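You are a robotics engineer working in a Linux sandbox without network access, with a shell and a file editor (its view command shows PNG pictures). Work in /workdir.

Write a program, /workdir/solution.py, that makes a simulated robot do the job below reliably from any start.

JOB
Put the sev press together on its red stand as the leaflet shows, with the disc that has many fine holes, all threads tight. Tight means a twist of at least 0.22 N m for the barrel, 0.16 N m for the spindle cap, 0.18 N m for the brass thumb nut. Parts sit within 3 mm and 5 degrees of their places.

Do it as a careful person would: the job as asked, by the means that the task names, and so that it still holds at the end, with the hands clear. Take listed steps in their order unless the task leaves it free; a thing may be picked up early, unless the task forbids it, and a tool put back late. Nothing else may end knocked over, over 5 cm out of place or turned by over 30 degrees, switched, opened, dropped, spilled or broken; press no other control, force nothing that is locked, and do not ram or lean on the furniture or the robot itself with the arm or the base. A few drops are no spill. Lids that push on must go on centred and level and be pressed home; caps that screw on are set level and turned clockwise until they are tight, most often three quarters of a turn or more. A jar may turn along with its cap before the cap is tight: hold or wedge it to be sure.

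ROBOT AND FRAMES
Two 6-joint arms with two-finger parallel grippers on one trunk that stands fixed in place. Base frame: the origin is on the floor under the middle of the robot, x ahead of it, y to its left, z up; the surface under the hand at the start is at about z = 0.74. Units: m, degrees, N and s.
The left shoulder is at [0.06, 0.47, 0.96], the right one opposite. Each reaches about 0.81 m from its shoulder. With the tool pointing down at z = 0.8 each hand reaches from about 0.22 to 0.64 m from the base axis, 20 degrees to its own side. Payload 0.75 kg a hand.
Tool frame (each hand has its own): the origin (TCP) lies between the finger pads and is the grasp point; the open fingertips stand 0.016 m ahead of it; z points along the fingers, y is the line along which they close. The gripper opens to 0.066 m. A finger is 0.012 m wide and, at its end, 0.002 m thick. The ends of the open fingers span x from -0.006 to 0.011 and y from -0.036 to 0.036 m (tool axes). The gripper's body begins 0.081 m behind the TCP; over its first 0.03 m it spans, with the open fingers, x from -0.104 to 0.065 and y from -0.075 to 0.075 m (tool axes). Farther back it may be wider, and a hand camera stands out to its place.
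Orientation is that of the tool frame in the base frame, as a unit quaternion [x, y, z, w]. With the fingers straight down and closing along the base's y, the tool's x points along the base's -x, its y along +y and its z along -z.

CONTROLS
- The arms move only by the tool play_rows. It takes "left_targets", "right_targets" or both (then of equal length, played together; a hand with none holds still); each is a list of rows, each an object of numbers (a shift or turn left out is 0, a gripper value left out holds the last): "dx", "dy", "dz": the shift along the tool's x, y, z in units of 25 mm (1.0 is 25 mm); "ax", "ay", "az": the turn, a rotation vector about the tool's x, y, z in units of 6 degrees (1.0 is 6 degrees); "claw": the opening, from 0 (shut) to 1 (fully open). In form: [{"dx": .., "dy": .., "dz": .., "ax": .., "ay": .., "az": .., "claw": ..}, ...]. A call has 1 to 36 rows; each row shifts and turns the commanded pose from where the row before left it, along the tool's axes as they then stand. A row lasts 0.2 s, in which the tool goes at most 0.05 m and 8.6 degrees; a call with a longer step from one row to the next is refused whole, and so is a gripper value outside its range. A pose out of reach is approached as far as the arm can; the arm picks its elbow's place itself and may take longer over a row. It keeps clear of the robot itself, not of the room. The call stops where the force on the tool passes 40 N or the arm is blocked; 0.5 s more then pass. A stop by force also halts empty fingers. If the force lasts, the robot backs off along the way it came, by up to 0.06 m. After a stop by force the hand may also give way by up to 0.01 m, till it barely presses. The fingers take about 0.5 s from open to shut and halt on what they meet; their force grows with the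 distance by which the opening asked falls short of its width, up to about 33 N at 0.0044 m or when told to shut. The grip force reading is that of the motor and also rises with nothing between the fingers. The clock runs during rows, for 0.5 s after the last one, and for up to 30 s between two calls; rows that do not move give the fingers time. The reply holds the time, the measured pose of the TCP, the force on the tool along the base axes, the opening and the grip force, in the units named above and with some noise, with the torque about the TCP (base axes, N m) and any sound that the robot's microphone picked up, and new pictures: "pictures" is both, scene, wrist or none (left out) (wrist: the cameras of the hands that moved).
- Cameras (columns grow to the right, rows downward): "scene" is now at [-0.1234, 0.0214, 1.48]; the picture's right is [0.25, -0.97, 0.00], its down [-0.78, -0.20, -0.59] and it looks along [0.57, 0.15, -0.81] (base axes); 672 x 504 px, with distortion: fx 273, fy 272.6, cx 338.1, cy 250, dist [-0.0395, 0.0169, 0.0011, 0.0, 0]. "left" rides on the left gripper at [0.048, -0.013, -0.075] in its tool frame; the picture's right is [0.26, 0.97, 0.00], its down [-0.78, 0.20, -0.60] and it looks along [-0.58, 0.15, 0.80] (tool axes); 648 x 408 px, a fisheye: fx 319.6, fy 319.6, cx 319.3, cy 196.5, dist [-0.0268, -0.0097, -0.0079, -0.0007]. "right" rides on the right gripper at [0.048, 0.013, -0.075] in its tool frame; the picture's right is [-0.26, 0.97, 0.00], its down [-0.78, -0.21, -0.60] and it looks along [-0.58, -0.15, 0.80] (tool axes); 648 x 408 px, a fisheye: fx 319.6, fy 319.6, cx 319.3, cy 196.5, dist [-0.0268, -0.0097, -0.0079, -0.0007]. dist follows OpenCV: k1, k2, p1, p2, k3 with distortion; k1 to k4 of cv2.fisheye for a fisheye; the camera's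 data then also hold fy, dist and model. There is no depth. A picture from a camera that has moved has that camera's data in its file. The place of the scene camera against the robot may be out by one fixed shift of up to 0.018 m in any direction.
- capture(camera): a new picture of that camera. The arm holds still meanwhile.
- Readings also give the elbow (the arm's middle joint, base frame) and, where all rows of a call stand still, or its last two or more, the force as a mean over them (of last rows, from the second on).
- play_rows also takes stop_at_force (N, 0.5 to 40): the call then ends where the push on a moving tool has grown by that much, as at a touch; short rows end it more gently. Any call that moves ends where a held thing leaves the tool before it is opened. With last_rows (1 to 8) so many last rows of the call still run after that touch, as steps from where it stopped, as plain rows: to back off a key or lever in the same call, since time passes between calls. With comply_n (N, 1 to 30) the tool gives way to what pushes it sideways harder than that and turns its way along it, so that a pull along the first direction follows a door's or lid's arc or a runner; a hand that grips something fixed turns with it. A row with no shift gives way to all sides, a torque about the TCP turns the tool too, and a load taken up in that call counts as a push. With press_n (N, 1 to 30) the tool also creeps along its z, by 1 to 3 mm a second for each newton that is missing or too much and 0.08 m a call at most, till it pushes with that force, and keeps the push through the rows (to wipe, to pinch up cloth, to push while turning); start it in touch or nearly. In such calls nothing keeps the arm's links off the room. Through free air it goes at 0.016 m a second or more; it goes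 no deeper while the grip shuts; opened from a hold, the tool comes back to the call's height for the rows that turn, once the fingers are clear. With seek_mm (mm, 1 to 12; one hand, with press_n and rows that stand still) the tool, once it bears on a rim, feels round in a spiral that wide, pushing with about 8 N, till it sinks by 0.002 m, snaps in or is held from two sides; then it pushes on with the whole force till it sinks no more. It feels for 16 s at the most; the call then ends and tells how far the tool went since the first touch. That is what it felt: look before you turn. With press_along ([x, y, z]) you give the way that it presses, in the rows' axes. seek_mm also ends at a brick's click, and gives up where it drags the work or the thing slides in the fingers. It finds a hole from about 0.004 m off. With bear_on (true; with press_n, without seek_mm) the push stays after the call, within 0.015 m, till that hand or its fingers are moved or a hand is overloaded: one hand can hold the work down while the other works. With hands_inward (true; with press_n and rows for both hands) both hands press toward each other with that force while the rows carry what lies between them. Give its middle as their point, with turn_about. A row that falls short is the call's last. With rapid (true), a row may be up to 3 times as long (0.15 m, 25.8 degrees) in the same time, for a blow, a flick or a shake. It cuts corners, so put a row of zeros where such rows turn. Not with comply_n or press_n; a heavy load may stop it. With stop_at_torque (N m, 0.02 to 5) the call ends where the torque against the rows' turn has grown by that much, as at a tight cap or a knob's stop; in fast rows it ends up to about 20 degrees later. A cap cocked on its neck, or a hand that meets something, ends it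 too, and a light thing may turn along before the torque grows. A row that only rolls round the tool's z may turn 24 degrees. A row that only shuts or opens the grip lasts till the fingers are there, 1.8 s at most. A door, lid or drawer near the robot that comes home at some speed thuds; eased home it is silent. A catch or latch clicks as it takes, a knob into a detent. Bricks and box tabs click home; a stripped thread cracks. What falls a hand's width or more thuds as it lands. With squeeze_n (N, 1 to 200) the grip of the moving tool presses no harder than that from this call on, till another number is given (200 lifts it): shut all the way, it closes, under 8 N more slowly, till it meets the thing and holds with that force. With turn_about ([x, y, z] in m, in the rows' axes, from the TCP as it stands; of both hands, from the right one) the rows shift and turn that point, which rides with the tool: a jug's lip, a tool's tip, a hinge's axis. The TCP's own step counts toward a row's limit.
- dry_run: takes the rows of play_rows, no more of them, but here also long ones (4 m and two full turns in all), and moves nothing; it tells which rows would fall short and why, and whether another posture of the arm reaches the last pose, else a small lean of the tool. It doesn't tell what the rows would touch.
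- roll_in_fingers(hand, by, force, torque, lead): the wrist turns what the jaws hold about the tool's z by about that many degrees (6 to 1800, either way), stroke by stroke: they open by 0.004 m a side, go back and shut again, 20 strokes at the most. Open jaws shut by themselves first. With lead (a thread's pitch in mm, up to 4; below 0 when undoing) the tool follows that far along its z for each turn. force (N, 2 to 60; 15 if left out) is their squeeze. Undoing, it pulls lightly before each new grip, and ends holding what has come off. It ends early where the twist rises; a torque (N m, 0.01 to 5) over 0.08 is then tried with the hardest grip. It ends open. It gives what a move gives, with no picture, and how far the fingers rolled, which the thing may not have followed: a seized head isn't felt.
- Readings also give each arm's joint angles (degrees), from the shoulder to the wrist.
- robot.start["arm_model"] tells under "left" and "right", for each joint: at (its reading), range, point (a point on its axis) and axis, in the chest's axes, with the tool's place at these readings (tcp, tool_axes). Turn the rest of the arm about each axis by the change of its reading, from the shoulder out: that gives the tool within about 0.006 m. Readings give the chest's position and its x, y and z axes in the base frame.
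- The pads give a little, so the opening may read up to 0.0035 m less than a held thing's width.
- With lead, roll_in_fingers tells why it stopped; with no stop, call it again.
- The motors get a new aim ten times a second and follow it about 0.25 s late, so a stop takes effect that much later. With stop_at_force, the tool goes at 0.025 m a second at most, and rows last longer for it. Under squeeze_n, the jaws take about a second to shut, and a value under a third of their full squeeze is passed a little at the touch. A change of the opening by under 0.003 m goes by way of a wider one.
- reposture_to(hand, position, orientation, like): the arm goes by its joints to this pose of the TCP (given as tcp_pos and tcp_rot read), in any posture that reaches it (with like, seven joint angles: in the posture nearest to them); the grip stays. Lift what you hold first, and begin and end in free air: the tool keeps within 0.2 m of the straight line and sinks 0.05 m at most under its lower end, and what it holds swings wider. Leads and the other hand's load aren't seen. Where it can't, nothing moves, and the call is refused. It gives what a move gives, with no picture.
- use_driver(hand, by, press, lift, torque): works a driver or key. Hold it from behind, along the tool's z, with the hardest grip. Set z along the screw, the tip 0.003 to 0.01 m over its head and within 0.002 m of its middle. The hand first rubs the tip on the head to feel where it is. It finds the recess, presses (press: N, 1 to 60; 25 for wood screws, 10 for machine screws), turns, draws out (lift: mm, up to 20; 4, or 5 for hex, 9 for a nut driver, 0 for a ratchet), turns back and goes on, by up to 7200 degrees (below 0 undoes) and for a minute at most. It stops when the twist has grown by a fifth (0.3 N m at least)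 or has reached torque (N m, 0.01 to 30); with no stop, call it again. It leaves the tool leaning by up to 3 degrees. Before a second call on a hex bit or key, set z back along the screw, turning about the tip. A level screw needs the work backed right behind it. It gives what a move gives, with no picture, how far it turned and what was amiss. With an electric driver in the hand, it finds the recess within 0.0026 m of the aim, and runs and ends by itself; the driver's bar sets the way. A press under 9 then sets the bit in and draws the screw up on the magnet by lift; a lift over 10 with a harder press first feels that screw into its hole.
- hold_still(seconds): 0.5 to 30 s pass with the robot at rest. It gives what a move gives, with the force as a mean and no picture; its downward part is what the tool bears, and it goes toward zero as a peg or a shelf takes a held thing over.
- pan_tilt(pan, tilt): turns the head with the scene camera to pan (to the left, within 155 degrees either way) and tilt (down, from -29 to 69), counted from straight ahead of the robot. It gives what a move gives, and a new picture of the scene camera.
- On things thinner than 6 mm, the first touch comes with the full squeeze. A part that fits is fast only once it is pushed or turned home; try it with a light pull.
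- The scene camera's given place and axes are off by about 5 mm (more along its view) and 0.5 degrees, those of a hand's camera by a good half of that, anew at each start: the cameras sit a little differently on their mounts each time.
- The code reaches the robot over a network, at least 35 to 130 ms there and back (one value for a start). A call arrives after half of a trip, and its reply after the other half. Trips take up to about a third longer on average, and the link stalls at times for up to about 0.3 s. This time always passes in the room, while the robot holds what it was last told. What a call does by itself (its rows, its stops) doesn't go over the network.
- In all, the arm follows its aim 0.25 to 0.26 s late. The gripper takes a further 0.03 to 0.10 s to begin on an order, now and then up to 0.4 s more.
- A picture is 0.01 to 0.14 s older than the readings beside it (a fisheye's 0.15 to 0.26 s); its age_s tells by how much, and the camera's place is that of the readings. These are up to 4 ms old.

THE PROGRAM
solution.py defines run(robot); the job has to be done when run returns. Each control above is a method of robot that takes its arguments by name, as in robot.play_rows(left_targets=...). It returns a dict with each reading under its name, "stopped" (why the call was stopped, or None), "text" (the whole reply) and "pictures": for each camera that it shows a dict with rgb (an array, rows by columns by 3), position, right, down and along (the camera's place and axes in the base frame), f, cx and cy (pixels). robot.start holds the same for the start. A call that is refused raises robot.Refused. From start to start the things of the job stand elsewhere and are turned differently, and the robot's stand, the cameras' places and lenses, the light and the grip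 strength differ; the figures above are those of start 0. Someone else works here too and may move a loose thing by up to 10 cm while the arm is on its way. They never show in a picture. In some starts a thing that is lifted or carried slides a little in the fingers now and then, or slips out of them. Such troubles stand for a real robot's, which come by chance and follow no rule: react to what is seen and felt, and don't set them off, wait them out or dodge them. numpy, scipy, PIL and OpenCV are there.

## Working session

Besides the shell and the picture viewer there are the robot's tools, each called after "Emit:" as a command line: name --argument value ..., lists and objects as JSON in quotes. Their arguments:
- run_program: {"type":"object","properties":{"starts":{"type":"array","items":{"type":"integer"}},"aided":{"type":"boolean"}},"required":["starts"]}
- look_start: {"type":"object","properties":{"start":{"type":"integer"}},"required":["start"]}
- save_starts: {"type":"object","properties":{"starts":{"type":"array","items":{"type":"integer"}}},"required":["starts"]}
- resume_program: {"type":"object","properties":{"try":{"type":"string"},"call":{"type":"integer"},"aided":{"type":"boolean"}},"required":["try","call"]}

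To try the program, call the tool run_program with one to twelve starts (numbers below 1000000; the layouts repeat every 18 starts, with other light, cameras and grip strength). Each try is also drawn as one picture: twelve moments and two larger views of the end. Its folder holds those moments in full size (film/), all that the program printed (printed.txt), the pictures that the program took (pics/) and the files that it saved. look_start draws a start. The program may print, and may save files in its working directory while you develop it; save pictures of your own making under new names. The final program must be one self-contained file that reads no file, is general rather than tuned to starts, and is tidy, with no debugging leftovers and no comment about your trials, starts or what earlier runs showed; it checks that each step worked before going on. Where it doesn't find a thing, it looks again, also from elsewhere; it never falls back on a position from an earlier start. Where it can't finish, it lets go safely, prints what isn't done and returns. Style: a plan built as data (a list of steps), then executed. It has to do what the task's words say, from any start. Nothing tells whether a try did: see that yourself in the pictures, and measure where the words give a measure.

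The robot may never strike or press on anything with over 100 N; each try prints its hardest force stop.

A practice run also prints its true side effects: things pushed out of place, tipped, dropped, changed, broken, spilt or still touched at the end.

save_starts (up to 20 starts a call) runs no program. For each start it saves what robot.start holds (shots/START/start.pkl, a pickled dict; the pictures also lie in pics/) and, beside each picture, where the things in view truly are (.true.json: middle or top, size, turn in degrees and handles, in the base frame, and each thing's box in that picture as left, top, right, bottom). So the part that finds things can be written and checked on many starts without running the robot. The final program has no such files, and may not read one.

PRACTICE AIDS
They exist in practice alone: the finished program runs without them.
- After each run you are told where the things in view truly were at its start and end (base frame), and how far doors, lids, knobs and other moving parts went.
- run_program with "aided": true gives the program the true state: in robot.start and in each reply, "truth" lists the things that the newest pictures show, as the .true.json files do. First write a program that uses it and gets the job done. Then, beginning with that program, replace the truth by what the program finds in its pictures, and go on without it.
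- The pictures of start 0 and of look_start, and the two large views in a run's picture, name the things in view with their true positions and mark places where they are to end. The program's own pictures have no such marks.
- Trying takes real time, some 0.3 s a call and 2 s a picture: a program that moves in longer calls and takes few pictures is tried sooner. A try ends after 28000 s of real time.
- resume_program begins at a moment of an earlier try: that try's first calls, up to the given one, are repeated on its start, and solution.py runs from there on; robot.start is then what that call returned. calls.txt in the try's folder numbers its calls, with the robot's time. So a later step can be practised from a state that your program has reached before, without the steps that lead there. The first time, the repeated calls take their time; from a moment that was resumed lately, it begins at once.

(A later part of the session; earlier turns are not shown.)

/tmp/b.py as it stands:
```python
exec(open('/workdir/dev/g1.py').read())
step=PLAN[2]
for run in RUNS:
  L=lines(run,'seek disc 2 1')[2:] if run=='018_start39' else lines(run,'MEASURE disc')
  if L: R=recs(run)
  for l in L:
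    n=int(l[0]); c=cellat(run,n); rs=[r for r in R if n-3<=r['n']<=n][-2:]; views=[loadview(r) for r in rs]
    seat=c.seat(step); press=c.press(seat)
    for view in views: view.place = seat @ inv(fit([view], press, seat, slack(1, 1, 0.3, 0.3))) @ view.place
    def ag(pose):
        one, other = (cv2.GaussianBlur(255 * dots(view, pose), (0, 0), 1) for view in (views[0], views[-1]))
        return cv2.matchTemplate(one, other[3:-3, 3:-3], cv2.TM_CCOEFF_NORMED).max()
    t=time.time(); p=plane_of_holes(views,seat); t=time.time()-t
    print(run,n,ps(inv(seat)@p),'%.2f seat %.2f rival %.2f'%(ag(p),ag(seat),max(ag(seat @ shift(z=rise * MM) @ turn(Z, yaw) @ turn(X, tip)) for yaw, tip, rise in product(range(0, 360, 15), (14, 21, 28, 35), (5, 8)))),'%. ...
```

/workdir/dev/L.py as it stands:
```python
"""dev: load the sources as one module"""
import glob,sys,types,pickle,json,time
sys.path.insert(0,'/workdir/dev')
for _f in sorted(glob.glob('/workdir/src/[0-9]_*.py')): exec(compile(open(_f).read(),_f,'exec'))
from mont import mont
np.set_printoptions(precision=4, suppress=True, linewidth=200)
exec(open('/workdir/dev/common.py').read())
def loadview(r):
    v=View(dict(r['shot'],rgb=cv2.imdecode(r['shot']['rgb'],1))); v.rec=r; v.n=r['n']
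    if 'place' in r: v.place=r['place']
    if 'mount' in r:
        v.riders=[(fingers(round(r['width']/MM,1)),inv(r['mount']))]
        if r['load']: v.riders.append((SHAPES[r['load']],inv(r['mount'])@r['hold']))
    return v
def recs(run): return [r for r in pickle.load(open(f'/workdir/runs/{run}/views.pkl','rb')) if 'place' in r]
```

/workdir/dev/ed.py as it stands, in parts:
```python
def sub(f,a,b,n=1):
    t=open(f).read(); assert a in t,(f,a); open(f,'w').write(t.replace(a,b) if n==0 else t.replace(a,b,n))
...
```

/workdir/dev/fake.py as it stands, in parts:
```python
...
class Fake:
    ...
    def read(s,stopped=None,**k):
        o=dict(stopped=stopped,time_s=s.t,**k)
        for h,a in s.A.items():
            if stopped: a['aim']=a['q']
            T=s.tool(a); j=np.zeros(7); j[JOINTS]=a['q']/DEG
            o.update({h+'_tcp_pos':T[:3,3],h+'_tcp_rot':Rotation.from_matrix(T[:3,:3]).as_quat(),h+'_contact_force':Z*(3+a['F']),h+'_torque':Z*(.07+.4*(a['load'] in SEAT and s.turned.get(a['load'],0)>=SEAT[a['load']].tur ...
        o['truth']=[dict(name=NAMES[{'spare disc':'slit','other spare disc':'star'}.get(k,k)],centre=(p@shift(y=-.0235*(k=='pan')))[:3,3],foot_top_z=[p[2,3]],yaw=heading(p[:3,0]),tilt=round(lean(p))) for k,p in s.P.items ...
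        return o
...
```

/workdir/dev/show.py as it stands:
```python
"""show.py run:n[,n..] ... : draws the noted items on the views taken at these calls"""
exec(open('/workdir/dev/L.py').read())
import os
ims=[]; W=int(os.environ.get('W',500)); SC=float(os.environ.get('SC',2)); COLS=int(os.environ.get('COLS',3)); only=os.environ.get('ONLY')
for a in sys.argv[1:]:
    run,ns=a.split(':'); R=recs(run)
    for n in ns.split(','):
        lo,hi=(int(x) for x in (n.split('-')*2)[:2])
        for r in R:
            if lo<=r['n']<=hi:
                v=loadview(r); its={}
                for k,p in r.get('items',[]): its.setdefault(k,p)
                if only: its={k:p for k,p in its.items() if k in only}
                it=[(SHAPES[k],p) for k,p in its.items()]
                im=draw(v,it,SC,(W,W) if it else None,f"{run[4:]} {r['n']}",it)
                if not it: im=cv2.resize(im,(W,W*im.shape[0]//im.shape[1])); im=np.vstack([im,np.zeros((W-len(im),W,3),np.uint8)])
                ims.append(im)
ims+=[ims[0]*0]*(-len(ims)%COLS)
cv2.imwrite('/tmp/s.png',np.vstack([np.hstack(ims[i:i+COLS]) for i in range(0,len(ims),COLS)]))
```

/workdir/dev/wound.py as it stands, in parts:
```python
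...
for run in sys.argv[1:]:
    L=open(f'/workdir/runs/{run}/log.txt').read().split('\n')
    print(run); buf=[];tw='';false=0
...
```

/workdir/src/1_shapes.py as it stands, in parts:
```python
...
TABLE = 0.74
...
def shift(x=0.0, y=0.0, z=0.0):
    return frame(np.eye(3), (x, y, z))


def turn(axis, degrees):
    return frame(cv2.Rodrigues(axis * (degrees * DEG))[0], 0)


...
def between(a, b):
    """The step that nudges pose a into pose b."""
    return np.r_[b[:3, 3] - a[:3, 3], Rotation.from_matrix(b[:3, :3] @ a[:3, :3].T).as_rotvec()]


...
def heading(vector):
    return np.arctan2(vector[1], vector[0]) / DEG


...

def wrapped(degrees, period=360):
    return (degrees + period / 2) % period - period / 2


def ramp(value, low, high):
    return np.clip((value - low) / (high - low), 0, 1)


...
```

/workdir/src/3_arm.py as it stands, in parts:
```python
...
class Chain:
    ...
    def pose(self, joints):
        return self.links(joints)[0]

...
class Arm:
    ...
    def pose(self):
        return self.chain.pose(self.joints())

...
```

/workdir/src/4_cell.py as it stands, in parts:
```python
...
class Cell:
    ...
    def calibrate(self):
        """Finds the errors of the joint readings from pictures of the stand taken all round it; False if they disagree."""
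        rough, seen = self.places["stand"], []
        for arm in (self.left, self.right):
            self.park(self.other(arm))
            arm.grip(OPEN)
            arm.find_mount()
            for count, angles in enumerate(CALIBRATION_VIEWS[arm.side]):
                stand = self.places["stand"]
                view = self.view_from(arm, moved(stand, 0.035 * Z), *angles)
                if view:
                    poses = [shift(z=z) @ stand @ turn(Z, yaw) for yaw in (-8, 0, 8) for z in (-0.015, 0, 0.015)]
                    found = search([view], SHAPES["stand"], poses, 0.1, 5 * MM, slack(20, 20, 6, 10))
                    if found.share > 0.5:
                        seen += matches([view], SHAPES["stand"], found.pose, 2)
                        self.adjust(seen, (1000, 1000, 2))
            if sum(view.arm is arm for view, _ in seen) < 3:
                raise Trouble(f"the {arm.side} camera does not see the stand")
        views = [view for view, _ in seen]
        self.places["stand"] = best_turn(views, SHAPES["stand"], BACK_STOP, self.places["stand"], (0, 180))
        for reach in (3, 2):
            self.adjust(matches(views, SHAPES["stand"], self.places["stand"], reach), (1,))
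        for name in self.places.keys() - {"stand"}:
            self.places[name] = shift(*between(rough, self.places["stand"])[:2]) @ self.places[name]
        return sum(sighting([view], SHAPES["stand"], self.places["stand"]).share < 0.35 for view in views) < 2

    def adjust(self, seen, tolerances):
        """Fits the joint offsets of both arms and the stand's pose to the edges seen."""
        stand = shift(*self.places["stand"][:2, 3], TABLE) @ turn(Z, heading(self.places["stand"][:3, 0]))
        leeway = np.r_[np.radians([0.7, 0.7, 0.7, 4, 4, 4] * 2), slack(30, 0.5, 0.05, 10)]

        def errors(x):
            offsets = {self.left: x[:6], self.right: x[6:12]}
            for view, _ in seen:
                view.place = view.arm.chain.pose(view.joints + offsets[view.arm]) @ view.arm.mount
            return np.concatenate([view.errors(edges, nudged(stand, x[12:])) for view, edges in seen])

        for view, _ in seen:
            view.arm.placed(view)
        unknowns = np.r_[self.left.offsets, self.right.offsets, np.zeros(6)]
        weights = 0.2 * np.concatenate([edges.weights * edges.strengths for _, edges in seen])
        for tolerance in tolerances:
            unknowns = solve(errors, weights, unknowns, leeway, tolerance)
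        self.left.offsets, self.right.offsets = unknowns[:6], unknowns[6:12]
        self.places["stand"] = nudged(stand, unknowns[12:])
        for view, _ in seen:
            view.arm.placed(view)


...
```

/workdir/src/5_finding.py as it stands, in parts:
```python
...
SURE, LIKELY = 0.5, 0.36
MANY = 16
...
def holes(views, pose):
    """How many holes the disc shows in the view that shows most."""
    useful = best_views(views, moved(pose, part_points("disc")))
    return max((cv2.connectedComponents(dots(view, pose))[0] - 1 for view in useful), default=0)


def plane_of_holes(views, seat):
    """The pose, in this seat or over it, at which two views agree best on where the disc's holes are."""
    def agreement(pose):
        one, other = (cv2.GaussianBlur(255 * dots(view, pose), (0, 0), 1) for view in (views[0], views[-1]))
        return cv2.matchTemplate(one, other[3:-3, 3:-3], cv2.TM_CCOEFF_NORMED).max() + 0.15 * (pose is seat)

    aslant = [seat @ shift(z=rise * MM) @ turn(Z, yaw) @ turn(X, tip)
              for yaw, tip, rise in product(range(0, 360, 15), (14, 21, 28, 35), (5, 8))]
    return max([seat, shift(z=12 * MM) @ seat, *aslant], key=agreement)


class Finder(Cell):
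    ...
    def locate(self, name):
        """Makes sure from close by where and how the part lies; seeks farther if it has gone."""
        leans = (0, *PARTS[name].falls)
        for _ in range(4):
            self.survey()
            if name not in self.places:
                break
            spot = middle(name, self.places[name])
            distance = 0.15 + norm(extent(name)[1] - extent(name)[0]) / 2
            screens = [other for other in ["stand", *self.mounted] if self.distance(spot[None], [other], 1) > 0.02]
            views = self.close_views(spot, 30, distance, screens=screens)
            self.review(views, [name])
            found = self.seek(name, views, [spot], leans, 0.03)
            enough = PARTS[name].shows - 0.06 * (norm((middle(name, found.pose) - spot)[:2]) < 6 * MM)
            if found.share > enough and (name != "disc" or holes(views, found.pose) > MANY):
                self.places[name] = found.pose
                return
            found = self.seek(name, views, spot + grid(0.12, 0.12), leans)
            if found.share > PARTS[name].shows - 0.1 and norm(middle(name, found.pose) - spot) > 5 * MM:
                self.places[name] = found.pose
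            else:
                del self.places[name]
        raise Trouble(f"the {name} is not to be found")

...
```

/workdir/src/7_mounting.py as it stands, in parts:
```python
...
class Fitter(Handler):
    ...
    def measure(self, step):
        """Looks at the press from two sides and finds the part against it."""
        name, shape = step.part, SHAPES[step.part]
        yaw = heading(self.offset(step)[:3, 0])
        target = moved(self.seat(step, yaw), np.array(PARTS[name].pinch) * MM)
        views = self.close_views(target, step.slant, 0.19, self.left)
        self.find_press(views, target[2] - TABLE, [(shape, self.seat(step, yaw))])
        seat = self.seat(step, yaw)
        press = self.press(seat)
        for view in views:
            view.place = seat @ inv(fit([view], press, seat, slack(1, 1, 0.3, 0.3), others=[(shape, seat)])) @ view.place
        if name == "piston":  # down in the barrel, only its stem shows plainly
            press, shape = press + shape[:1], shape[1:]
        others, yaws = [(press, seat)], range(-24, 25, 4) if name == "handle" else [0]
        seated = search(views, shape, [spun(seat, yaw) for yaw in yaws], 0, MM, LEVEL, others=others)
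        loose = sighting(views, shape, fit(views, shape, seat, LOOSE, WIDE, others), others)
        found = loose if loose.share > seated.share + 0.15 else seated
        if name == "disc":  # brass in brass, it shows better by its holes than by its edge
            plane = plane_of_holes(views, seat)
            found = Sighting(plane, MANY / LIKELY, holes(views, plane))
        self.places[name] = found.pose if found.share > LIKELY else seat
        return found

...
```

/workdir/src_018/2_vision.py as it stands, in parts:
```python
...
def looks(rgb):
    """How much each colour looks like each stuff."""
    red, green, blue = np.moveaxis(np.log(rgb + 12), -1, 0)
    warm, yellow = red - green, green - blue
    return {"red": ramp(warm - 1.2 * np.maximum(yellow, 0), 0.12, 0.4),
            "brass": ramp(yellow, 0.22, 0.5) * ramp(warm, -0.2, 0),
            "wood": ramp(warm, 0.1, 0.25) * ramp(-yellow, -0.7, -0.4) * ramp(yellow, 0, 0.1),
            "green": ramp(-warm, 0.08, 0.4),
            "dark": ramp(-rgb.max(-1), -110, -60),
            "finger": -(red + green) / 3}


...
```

```bash
cd /workdir && export OPENBLAS_NUM_THREADS=1 && python3 - <<'E'
exec(open('/workdir/dev/ed.py').read())
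f='src/2_vision.py'
sub(f,'''    return {"red":''','''    glare = ramp(rgb[..., 0], 150, 200)  # bleaches brass
    return {"red":''')
sub(f,'"brass": ramp(yellow, 0.22, 0.5)','"brass": ramp(yellow * (1 + 0.8 * glare), 0.22, 0.5)')
f='src/4_cell.py'
sub(f,'self.places[name] = shift(*between(rough, self.places["stand"])[:2]) @ self.places[name]','self.places[name] = shift(*between(rough, self.places["stand"])[:2]) @ on_table(self.places[name])')
sub(f,'stand = shift(*self.places["stand"][:2, 3], TABLE) @ turn(Z, heading(self.places["stand"][:3, 0]))','stand = on_table(self.places["stand"])')
sub('src/1_shapes.py','def wrapped(','''def on_table(pose):
    return shift(*pose[:2, 3], TABLE) @ turn(Z, heading(pose[:3, 0]))


def wrapped(''')
f='src/5_finding.py'
sub(f,'''            if found.share > enough and (name != "disc" or holes(views, found.pose) > MANY):
''','''            if name == "disc":
                enough = LIKELY if holes(views, found.pose) > MANY else 1
            if found.share > enough:
''')
sub(f,'(14, 21, 28, 35), (5, 8))','range(14, 64, 7), (1, 4.5, 8))')
E
sed -i 's/^    def ag(pose):/    def ag(pose):/; s/ rival %.2f//; s/,max(ag(seat @ shift.*(5, 8)))),/),l[-1],/' /tmp/b.py && python3 /tmp/b.py | awk '$1>"018_start38"'; python3 build.py full
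```

```text
018_start39 192 (0.0 0.0 4.5 y-165.0 l35.0) 0.90 seat 0.23 t33) 1.4s
018_start39 220 (-0.0 0.0 4.5 y-165.0 l35.0) 0.86 seat 0.38 t33) 1.4s
018_start39 243 (-0.0 0.0 4.5 y-165.0 l35.0) 0.83 seat 0.26 t32) 1.6s
018_start39 258 (-0.0 0.0 4.5 y-165.0 l35.0) 0.80 seat 0.33 t32) 1.4s
018_start39 284 (-0.0 0.0 4.5 y-165.0 l28.0) 0.87 seat 0.32 t27) 1.5s
018_start39 296 (-0.0 0.0 4.5 y-165.0 l28.0) 0.87 seat 0.22 t27) 1.4s
018_start40 285 (0.0 0.0 0.0 y-0.0 l0.0) 0.87 seat 0.87 36 1.5s
018_start47 323 (0.0 0.0 0.0 y0.0 l0.0) 0.76 seat 0.76 36 1.5s
018_start48 192 (-0.0 0.0 0.0 y0.0 l0.0) 0.50 seat 0.50 37 1.4s
018_start52 216 (0.0 0.0 0.0 y0.0 l0.0) 0.61 seat 0.61 35 1.4s
019_start14 143 (-0.0 0.0 4.5 y-135.0 l35.0) 0.93 seat 0.40 t34) 1.5s
019_start14 169 (0.0 0.0 0.0 y-0.0 l0.0) 0.95 seat 0.95 t0) 1.4s
019_start16 183 (0.0 0.0 4.5 y-150.0 l28.0) 0.92 seat 0.18 t26) 1.4s
019_start16 205 (0.0 -0.0 0.0 y-0.0 l0.0) 0.93 seat 0.93 t0) 1.5s
019_start3 173 (0.0 -0.0 4.5 y135.0 l35.0) 0.93 seat 0.48 t35) 1.5s
019_start3 195 (0.0 0.0 0.0 y-0.0 l0.0) 0.93 seat 0.93 t0) 1.4s
019_start5 145 (0.0 0.0 4.5 y-105.0 l35.0) 0.71 seat 0.22 t35) 1.5s
019_start5 170 (0.0 0.0 0.0 y-0.0 l0.0) 0.89 seat 0.89 t0) 1.5s
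019_start6 139 (0.0 0.0 1.0 y120.0 l49.0) 0.50 seat 0.25 t46) 1.4s
```

Emit:
run_program --starts '[54,55,62,63,64,67,71]' --aided true

```text
start 54: the program ran to its end; ended at 1138 s after 568 calls; force stops 0; side effects: press tray b is still touched; picture: runs/020_start54/film.png
truly, at the start (base frame, m): press stand middle [0.491, 0.263, 0.776], turned 169.0 degrees; catch pan middle [0.52, 0.485, 0.755], turned 6.0 degrees; six-sided ring middle [0.319, 0.238, 0.748], turned 112.0 degrees; fine-holed disc middle [0.391, 0.524, 0.759], turned -94.0 degrees; piston middle [0.302, -0.107, 0.756], turned 86.0 degrees; cross handle middle [0.308, 0.043, 0.747], turned -91.0 degrees; barrel middle [0.513, 0.067, 0.788], turned 91.0 degrees; spindle cap middle [0.591, -0.06, 0.784], turned -177.0 degrees; brass thumb nut middle [0.431, -0.043, 0.753], turned -105.0 degrees; grey tray middle [0.439, 0.025, 0.748], turned -90.0 degrees; slit disc middle [0.386, 0.446, 0.759], turned -94.0 degrees; green tray middle [0.463, 0.519, 0.749], turned -94.0 degrees; leaflet middle [0.721, 0.28, 0.873], turned -96.0 degrees
truly, at the end (base frame, m): press stand middle [0.491, 0.263, 0.776], turned 169.0 degrees; catch pan middle [0.495, 0.287, 0.759], turned 169.0 degrees; cross handle middle [0.308, 0.043, 0.747], turned -91.0 degrees; barrel middle [0.491, 0.263, 0.856], turned -169.0 degrees; spindle cap middle [0.491, 0.263, 0.932], turned 13.0 degrees; brass thumb nut middle [0.431, -0.043, 0.753], turned -105.0 degrees; grey tray middle [0.439, 0.025, 0.748], turned -90.0 degrees; folded yellow t-shirt middle [0.483, -0.459, 0.77], turned -89.0 degrees; folded yellow t-shirt middle [0.487, -0.455, 0.75], turned -91.0 degrees; slit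 disc middle [0.386, 0.446, 0.759], turned -94.0 degrees
521 Trouble: the fingers met something before they were round the handle; trying again.
545 Trouble: the fingers met something before they were round the handle; trying again.
568 Trouble: the fingers met something before they were round the handle; trying again.
arry_out
    print(f"Trouble: {trouble}; trying again.")
    ~~~~~^^^^^^^^^^^^^^^^^^^^^^^^^^^^^^^^^^^^^^
  File "solution.py", line 2106, in print
    if NP[a]>=3 or sum(NP.values())>8: raise KeyError('dev stop')
                                       ^^^^^^^^^^^^^^^^^^^^^^^^^^
KeyError: 'dev stop'

start 55: the program ran to its end; ended at 1905 s after 1014 calls; force stops 0; side effects: none; picture: runs/020_start55/film.png
truly, at the start (base frame, m): press stand middle [0.341, 0.071, 0.776], turned -61.0 degrees; catch pan middle [0.436, 0.344, 0.755], turned 2.0 degrees; six-sided ring middle [0.367, -0.094, 0.752], turned 12.0 degrees; fine-holed disc middle [0.32, 0.31, 0.759], turned -88.0 degrees; piston middle [0.498, -0.323, 0.756], turned 160.0 degrees; cross handle middle [0.354, -0.185, 0.751], turned 9.0 degrees; barrel middle [0.377, -0.351, 0.784], turned -34.0 degrees; spindle cap middle [0.563, -0.226, 0.784], turned -120.0 degrees; brass thumb nut middle [0.362, -0.26, 0.753], turned 77.0 degrees; grey tray middle [0.389, -0.175, 0.748], turned -90.0 degrees; slit disc middle [0.323, 0.232, 0.759], turned -88.0 degrees; leaflet middle [0.636, 0.064, 0.873], turned -94.0 degrees; green tray middle [0.392, 0.312, 0.749], turned -88.0 degrees; folded yellow t-shirt middle [0.433, -0.659, 0.77], turned -89.0 degrees; folded yellow t-shirt middle [0.437, -0.655, 0.75], turned -91.0 degrees
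truly, at the end (base frame, m): press stand middle [0.433, 0.108, 0.776], turned -71.0 degrees; catch pan middle [0.41, 0.099, 0.759], turned -70.0 degrees; six-sided ring middle [0.433, 0.108, 0.814], turned -8.0 degrees; cross handle middle [0.433, 0.108, 0.963], turned 96.0 degrees; barrel middle [0.433, 0.108, 0.856], turned 178.0 degrees; spindle cap middle [0.433, 0.108, 0.932], turned 92.0 degrees; brass thumb nut middle [0.433, 0.108, 0.976], turned -123.0 degrees; folded yellow t-shirt middle [0.433, -0.659, 0.77], turned -89.0 degrees; folded yellow t-shirt middle [0.437, -0.655, 0.75], turned -91.0 degrees; star disc middle [0.318, 0.394, 0.759], turned -86.0 degrees; green tray middle [0.394, 0.321, 0.749], turned -86.0 degrees; slit disc middle [0.328, 0.239, 0.759], turned -86.0 degrees; blue basket middle [0.664, -0.688, 0.757], turned 0.0 degrees
100 Trouble: the pan sits askew in the fingers; trying again.
1011 The sev press is put together.

start 62: the program ran to its end; ended at 2036 s after 1125 calls; force stops 0; side effects: none; picture: runs/020_start62/film.png
truly, at the start (base frame, m): press stand middle [0.44, 0.168, 0.776], turned -111.0 degrees; catch pan middle [0.492, 0.415, 0.755], turned 99.0 degrees; six-sided ring middle [0.417, -0.062, 0.752], turned -177.0 degrees; fine-holed disc middle [0.362, 0.414, 0.759], turned -89.0 degrees; piston middle [0.535, -0.232, 0.756], turned 62.0 degrees; cross handle middle [0.329, -0.072, 0.759], turned 82.0 degrees; barrel middle [0.509, 0.014, 0.788], turned -54.0 degrees; spindle cap middle [0.362, -0.245, 0.784], turned 16.0 degrees; brass thumb nut middle [0.582, -0.074, 0.749], turned -148.0 degrees; slit disc middle [0.363, 0.336, 0.759], turned -89.0 degrees; grey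 tray middle [0.439, -0.075, 0.748], turned -90.0 degrees; green tray middle [0.434, 0.415, 0.749], turned -89.0 degrees; leaflet middle [0.717, 0.229, 0.873], turned -85.0 degrees; star disc middle [0.36, 0.492, 0.759], turned -89.0 degrees
truly, at the end (base frame, m): press stand middle [0.441, 0.167, 0.776], turned -111.0 degrees; catch pan middle [0.418, 0.175, 0.759], turned -112.0 degrees; six-sided ring middle [0.441, 0.167, 0.814], turned -168.0 degrees; cross handle middle [0.441, 0.167, 0.963], turned 43.0 degrees; barrel middle [0.441, 0.167, 0.856], turned 64.0 degrees; spindle cap middle [0.441, 0.167, 0.932], turned 45.0 degrees; brass thumb nut middle [0.441, 0.167, 0.976], turned -6.0 degrees; star disc middle [0.36, 0.492, 0.759], turned -89.0 degrees; folded yellow t-shirt middle [0.483, -0.559, 0.77], turned -89.0 degrees; folded yellow t-shirt middle [0.487, -0.555, 0.75], turned -91.0 degrees; green tray middle [0.434, 0.415, 0.749], turned -89.0 degrees; slit disc middle [0.364, 0.336, 0.759], turned -89.0 degrees
113 Trouble: the pan doesn't sit right; trying again.
753 Trouble: the handle doesn't sit right; trying again.
889 Trouble: the nut slipped out of the fingers; trying again.
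1122 The sev press is put together.

start 63: the program ran to its end; ended at 2050 s after 1113 calls; force stops 0; side effects: none; picture: runs/020_start63/film.png
truly, at the start (base frame, m): press stand middle [0.393, 0.104, 0.776], turned 178.0 degrees; catch pan middle [0.467, 0.367, 0.755], turned -174.0 degrees; six-sided ring middle [0.439, -0.1, 0.752], turned -90.0 degrees; fine-holed disc middle [0.364, 0.327, 0.759], turned -86.0 degrees; piston middle [0.513, 0.108, 0.756], turned -103.0 degrees; cross handle middle [0.306, -0.046, 0.747], turned 90.0 degrees; barrel middle [0.618, -0.194, 0.784], turned 99.0 degrees; spindle cap middle [0.543, -0.352, 0.784], turned -124.0 degrees; brass thumb nut middle [0.294, -0.257, 0.749], turned -159.0 degrees; slit disc middle [0.37, 0.25, 0.759], turned -86.0 degrees; green tray middle [0.436, 0.332, 0.749], turned -86.0 degrees; grey tray middle [0.439, -0.175, 0.748], turned -90.0 degrees; star disc middle [0.359, 0.405, 0.759], turned -86.0 degrees; leaflet middle [0.716, 0.129, 0.873], turned -96.0 degrees
truly, at the end (base frame, m): press stand middle [0.394, 0.104, 0.776], turned 177.0 degrees; catch pan middle [0.395, 0.128, 0.759], turned 177.0 degrees; six-sided ring middle [0.394, 0.104, 0.814], turned -60.0 degrees; cross handle middle [0.393, 0.104, 0.963], turned 173.0 degrees; barrel middle [0.394, 0.104, 0.856], turned -130.0 degrees; spindle cap middle [0.394, 0.104, 0.932], turned -98.0 degrees; brass thumb nut middle [0.394, 0.104, 0.976], turned 2.0 degrees; star disc middle [0.359, 0.405, 0.759], turned -86.0 degrees; folded yellow t-shirt middle [0.483, -0.659, 0.77], turned -89.0 degrees; folded yellow t-shirt middle [0.487, -0.655, 0.75], turned -91.0 degrees; green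 tray middle [0.436, 0.332, 0.749], turned -86.0 degrees; slit disc middle [0.37, 0.25, 0.759], turned -86.0 degrees
411 Trouble: the barrel doesn't go in; trying again.
754 Trouble: the fingers met something before they were round the handle; trying again.
782 Trouble: the left arm was stopped on its way: stopped in row 9 (left hand): the held thing left the tool; the commanded pose is now the measured one; trying again.
807 Trouble: the fingers met something before they were round the handle; trying again.
1110 The sev press is put together.

start 64: the program ran to its end; ended at 1367 s after 696 calls; force stops 2, the hardest at 40 N; side effects: none; picture: runs/020_start64/film.png
truly, at the start (base frame, m): press stand middle [0.442, 0.197, 0.776], turned 86.0 degrees; catch pan middle [0.492, 0.459, 0.755], turned -3.0 degrees; six-sided ring middle [0.302, 0.225, 0.748], turned 88.0 degrees; fine-holed disc middle [0.374, 0.435, 0.759], turned -93.0 degrees; piston middle [0.592, -0.109, 0.756], turned 22.0 degrees; cross handle middle [0.55, 0.07, 0.755], turned -103.0 degrees; barrel middle [0.491, -0.241, 0.784], turned -12.0 degrees; spindle cap middle [0.514, -0.049, 0.788], turned 96.0 degrees; brass thumb nut middle [0.393, -0.127, 0.753], turned -104.0 degrees; grey tray middle [0.439, -0.075, 0.748], turned -90.0 degrees; slit disc middle [0.369, 0.357, 0.759], turned -93.0 degrees; green tray middle [0.445, 0.431, 0.749], turned -93.0 degrees
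truly, at the end (base frame, m): press stand middle [0.442, 0.197, 0.776], turned 85.0 degrees; catch pan middle [0.467, 0.196, 0.759], turned 84.0 degrees; six-sided ring middle [0.442, 0.197, 0.814], turned 82.0 degrees; cross handle middle [0.536, 0.084, 0.754], turned -115.0 degrees; barrel middle [0.442, 0.197, 0.856], turned 120.0 degrees; spindle cap middle [0.442, 0.197, 0.932], turned -129.0 degrees; brass thumb nut middle [0.383, -0.117, 0.753], turned -102.0 degrees; grey tray middle [0.427, -0.063, 0.748], turned -88.0 degrees; folded yellow t-shirt middle [0.483, -0.559, 0.77], turned -89.0 degrees; folded yellow t-shirt middle [0.487, -0.555, 0.75], turned -91.0 degrees; leaflet middle [0.72, 0.173, 0.873], turned -78.0 degrees; slit disc middle [0.369, 0.357, 0.759], turned -93.0 degrees; green tray middle [0.445, 0.431, 0.749], turned -93.0 degrees
107 Trouble: the pan doesn't sit right; trying again.
483 Trouble: the left arm was stopped on its way: stopped in row 11 (left hand): the force on the tool passed its limit at 40 N (the readings are from after the stop); the commanded pose is now the measured one; trying again.
668 Trouble: a part lies where no hand can move it from; trying again.
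682 Trouble: a part lies where no hand can move it from; trying again.
696 Trouble: a part lies where no hand can move it from; trying again.
arry_out
    print(f"Trouble: {trouble}; trying again.")
    ~~~~~^^^^^^^^^^^^^^^^^^^^^^^^^^^^^^^^^^^^^^
  File "solution.py", line 2106, in print
    if NP[a]>=3 or sum(NP.values())>8: raise KeyError('dev stop')
                                       ^^^^^^^^^^^^^^^^^^^^^^^^^^
KeyError: 'dev stop'

start 67: the program ran to its end; ended at 1896 s after 944 calls; force stops 0; side effects: none; picture: runs/020_start67/film.png
truly, at the start (base frame, m): press stand middle [0.373, 0.169, 0.776], turned 17.0 degrees; catch pan middle [0.489, 0.467, 0.755], turned 6.0 degrees; six-sided ring middle [0.439, 0.0, 0.752], turned -90.0 degrees; fine-holed disc middle [0.376, 0.425, 0.759], turned -84.0 degrees; piston middle [0.403, -0.156, 0.76], turned 155.0 degrees; cross handle middle [0.309, -0.075, 0.747], turned 85.0 degrees; barrel middle [0.438, -0.245, 0.784], turned -65.0 degrees; spindle cap middle [0.625, -0.13, 0.784], turned -96.0 degrees; brass thumb nut middle [0.507, 0.102, 0.749], turned 167.0 degrees; grey tray middle [0.439, -0.075, 0.748], turned -90.0 degrees; slit disc middle [0.384, 0.347, 0.759], turned -84.0 degrees; green tray middle [0.448, 0.432, 0.749], turned -84.0 degrees; leaflet middle [0.704, 0.149, 0.873], turned -95.0 degrees
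truly, at the end (base frame, m): press stand middle [0.373, 0.169, 0.776], turned 17.0 degrees; catch pan middle [0.381, 0.146, 0.759], turned 17.0 degrees; six-sided ring middle [0.373, 0.169, 0.814], turned -101.0 degrees; cross handle middle [0.373, 0.169, 0.963], turned 130.0 degrees; barrel middle [0.373, 0.169, 0.856], turned 26.0 degrees; spindle cap middle [0.373, 0.169, 0.932], turned 41.0 degrees; brass thumb nut middle [0.373, 0.169, 0.976], turned 178.0 degrees; star disc middle [0.368, 0.502, 0.759], turned -84.0 degrees; folded yellow t-shirt middle [0.483, -0.559, 0.77], turned -89.0 degrees; folded yellow t-shirt middle [0.487, -0.555, 0.75], turned -91.0 degrees; green tray middle [0.447, 0.432, 0.749], turned -84.0 degrees; slit disc middle [0.384, 0.347, 0.759], turned -84.0 degrees
595 Trouble: the fingers met something before they were round the handle; trying again.
941 The sev press is put together.

start 71: the program ran to its end; ended at 381 s after 193 calls; force stops 0; side effects: none; picture: runs/020_start71/film.png
truly, at the start (base frame, m): press stand middle [0.444, 0.196, 0.776], turned 92.0 degrees; catch pan middle [0.496, 0.431, 0.755], turned 178.0 degrees; six-sided ring middle [0.439, 0.0, 0.752], turned -90.0 degrees; fine-holed disc middle [0.389, 0.436, 0.759], turned -94.0 degrees; piston middle [0.469, 0.074, 0.756], turned -4.0 degrees; cross handle middle [0.34, -0.214, 0.75], turned -12.0 degrees; barrel middle [0.627, -0.129, 0.784], turned -168.0 degrees; spindle cap middle [0.509, -0.255, 0.784], turned -4.0 degrees; brass thumb nut middle [0.352, -0.08, 0.753], turned -61.0 degrees; grey tray middle [0.439, -0.075, 0.748], turned -90.0 degrees; slit disc middle [0.384, 0.358, 0.759], turned -94.0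 degrees
truly, at the end (base frame, m): press stand middle [0.444, 0.196, 0.776], turned 92.0 degrees; catch pan middle [0.467, 0.197, 0.759], turned 93.0 degrees; six-sided ring middle [0.439, 0.0, 0.752], turned -90.0 degrees; fine-holed disc middle [0.389, 0.436, 0.759], turned -94.0 degrees; piston middle [0.469, 0.074, 0.756], turned -4.0 degrees; cross handle middle [0.34, -0.214, 0.75], turned -12.0 degrees; barrel middle [0.627, -0.129, 0.784], turned -168.0 degrees; spindle cap middle [0.509, -0.255, 0.784], turned -4.0 degrees; brass thumb nut middle [0.352, -0.08, 0.753], turned -61.0 degrees; slit disc middle [0.384, 0.358, 0.759], turned -94.0 degrees; leaflet middle [0.707, 0.166, 0.873], turned -88.0 degrees; green tray middle [0.461, 0.43, 0.749], turned -94.0 degrees; folded yellow t-shirt middle [0.483, -0.559, 0.77], turned -89.0 degrees; folded yellow t-shirt middle [0.487, -0.555, 0.75], turned -91.0 degrees; grey tray middle [0.439, -0.075, 0.748], turned -90.0 degrees; star disc middle [0.395, 0.514, 0.759], turned -94.0 degrees
118 Trouble: the pan doesn't sit right; trying again.
156 Trouble: the pan doesn't sit right; trying again.
193 Trouble: the pan doesn't sit right; trying again.
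arry_out
    print(f"Trouble: {trouble}; trying again.")
    ~~~~~^^^^^^^^^^^^^^^^^^^^^^^^^^^^^^^^^^^^^^
  File "solution.py", line 2106, in print
    if NP[a]>=3 or sum(NP.values())>8: raise KeyError('dev stop')
                                       ^^^^^^^^^^^^^^^^^^^^^^^^^^
KeyError: 'dev stop'
```

```bash
cd /workdir && export OPENBLAS_NUM_THREADS=1; grep "MEASURE pan" runs/0{17,18,20}*/log.txt | sed 's/runs\/0//; s/_start/:/; s/\/log.txt//; s/ [0-9]*s MEASURE pan//; s/ l0.0//; s/ t0//; s/ 8.0//' ; W=450 SC=1.8 COLS=3 ONLY=pan,stand python3 dev/show.py 020_start71:116-118,154-156 020_start64:105-107
```

```text
17:41:105 0.59/146 (1.4 2.2 7.7 y-1.2) true (0.0 1.5 y0.0) 
17:41:115 0.71/145 (-0.5 2.9 6.6 y0.4) true (0.0 1.5 y0.0) 
17:41:144 0.60/151 (1.2 -0.2 7.7 y-1.7) true (0.4 -1.5 y-1.0) 
17:42:106 0.70/163 (0.2 -1.0 6.9 y-0.3) true (-0.2 -1.1 y1.0) 
17:43:171 0.68/176 (-0.5 -1.0 7.7 y0.3) true (-0.7 -1.5 y-0.0) 
17:50:134 0.55/187 (-0.6 -0.5 7.7 y-0.5) true (-0.2 -1.6 y-1.0) 
17:51:109 0.77/68 (1.7 -0.0 7.2 y0.4) true (1.3 0.2 y1.0) 
17:52:109 0.63/162 (-1.0 -0.0 6.9 y0.7) true (0.1 -0.7 y0.0) 
18:38:112 0.62/158 (1.9 -1.8 7.6 y0.2) true (1.9 -2.4 y-0.0) 
18:38:122 0.58/194 (1.4 -1.9 7.8 y0.5) true (1.9 -2.4 y-0.0) 
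18:38:144 0.63/156 (0.9 1.1 7.5 y0.2) true (0.8 0.5 y-0.0) 
18:39:112 0.65/151 (-0.2 1.3 6.5 y0.0) true (-0.5 0.2 y-1.0) 
18:40:162 0.68/85 (1.8 -0.3 6.6 y-1.0) true (0.8 -0.5 y-0.0) 
18:40:172 0.69/88 (1.1 -0.1 6.7 y-0.5) true (0.8 -0.5 y-0.0) 
18:40:204 0.69/89 (1.1 0.2 6.8 y-0.6) true (-0.6 0.5 y1.0) 
18:47:184 0.68/166 (-0.2 -1.1 7.1 y0.6) true (1.4 -1.6 y0.0) 
18:48:109 0.54/168 (0.9 1.0 8.3 y-0.4) true (0.2 0.5 y-0.0) 
18:52:110 0.53/197 (-0.2 -0.2 7.9 y-0.3) true (0.1 -0.7 y0.0) 
20:54:108 0.63/156 (0.9 -0.6 9.2 y0.5) true (0.7 -0.8 y-0.0)
20:55:160 0.54/177 (0.3 -1.5 8.3 y1.5) true (0.2 -1.2 y2.0)
20:55:1007 0.53/105 (0.1 -0.6 7.8 y2.0) true (0.6 -1.2 y1.0)
20:55:1011 0.65/103 (0.4 -1.3 8.3 y1.1) true (0.6 -1.2 y1.0)
20:62:113 0.56/194 (1.7 -0.9 8.1 y-0.2) true (1.1 -1.8 y-0.0)
20:62:123 0.64/159 (0.1 -0.4 7.0 y1.1) true (1.1 -1.8 y-0.0)
20:62:148 0.63/157 (1.0 0.1 7.6 y-0.3 l0.1) true (2.1 -0.5 y-1.0)
20:62:1118 0.66/116 (1.7 0.3 7.5 y-0.8) true (1.2 -0.8 y-1.0)
20:62:1122 0.51/146 (1.5 0.1 8.1 y-0.8) true (1.2 -0.8 y-1.0)
20:63:113 0.50/155 (0.0 0.2 6.9 y0.3) true (-0.2 -0.5 y-0.0)
20:63:1106 0.47/108 (0.1 0.1 7.2 y-0.9) true (0.3 -0.5 y-0.0)
20:63:1110 0.49/117 (0.5 -0.2 y-0.2) true (0.3 -0.5 8.0 y-0.0)
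20:64:107 0.82/86 (-1.7 1.1 6.3 y1.1) true (-0.4 0.4 y1.0)
20:64:117 0.87/65 (-0.7 1.9 6.8 y0.4) true (-0.4 0.4 y1.0)
20:64:144 0.83/91 (-0.1 -0.7 6.4 y0.3) true (1.1 -0.5 y0.0)
20:67:117 0.69/71 (1.2 0.0 6.7 y0.1) true (0.9 -0.8 y0.0)
20:67:937 0.85/48 (2.1 0.1 7.2 y-0.5) true (0.9 -0.8 y0.0)
20:67:941 0.80/46 (1.9 0.1 7.4 y-0.3) true (0.9 -0.8 y0.0)
20:71:118 0.75/87 (-1.5 0.8 7.0 y1.7) true (1.2 -0.6 y0.0)
20:71:128 0.77/69 (1.6 1.3 6.8 y-0.3) true (1.2 -0.6 y0.0)
20:71:156 0.74/92 (-2.6 -0.2 6.9 y1.8) true (-0.3 -1.5 y1.0)
20:71:166 0.70/71 (-0.4 -0.8 5.9 y0.5) true (-0.3 -1.5 y1.0)
20:71:193 0.75/87 (-2.3 1.3 6.9 y1.9) true (-0.2 0.5 y1.0)
```

View /tmp/s.png

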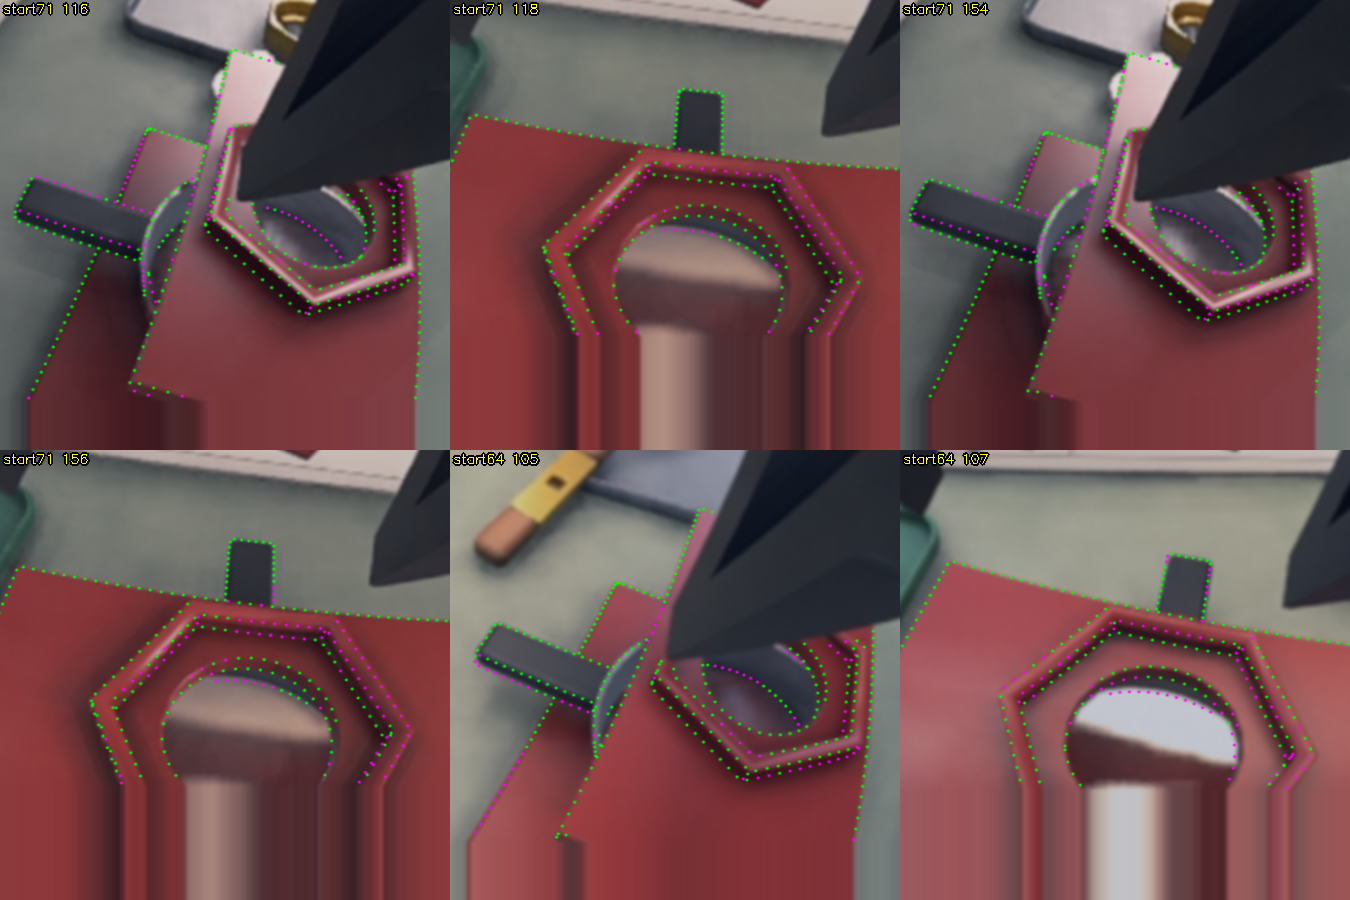

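```bash
cd /workdir && ls && ls src dev runs | head -120 && wc -l src/*.py
```

```text
build.py
dev
pics
runs
shots
solution.py
src
src_018
start0
tab.py
dev:
L.py
a1.py
a2.py
a3.py
a4.py
a5.py
a6.py
a7.py
a8.py
a9.py
b1.py
b2.py
ba.pkl
ba.py
base0.py
common.py
dims.py
dims2.py
dims3.py
e1.py
e2.py
e3.py
e4.py
e5.py
ed.py
f1.py
f2.py
fake.py
full.py
g1.py
h1.py
hook.py
kin.py
leaf.py
lg.sh
lib0.py
m2.py
m3.py
mock.py
mont.py
moves.py
reg.py
regsum.py
show.py
standT.pkl
standT2.pkl
tw.py
v0.py
wedge.py
wound.py
x.py

runs:
002_start1
003_start4
004_start7
005_start10
005_start5
005_start7
006_start16
006_start5
006_start7
007_start5
008_start5
009_start5
010_start0
010_start16
010_start5
010_start7
011_start18
011_start19
011_start22
011_start26
011_start27
011_start28
011_start29
011_start31
012_start23
012_start34
013_start23
013_start34
014_start23
014_start24
014_start32
014_start33
015_start23
015_start24
015_start32
015_start33
016_start38
016_start41
016_start42
016_start48
016_start49
016_start52
017_start41
017_start42
017_start43
017_start50
017_start51
017_start52
018_start38
018_start39
018_start40
018_start47
018_start48
018_start52
019_start14
019_start15
019_start16
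019_start3
019_start5
019_start6
020_start54
020_start55
020_start62
020_start63
020_start64
020_start67
   233 src/1_shapes.py
   291 src/2_vision.py
   230 src/3_arm.py
   220 src/4_cell.py
   241 src/5_finding.py
   315 src/6_handling.py
   410 src/7_mounting.py
    44 src/8_plan.py
  1984 total
```

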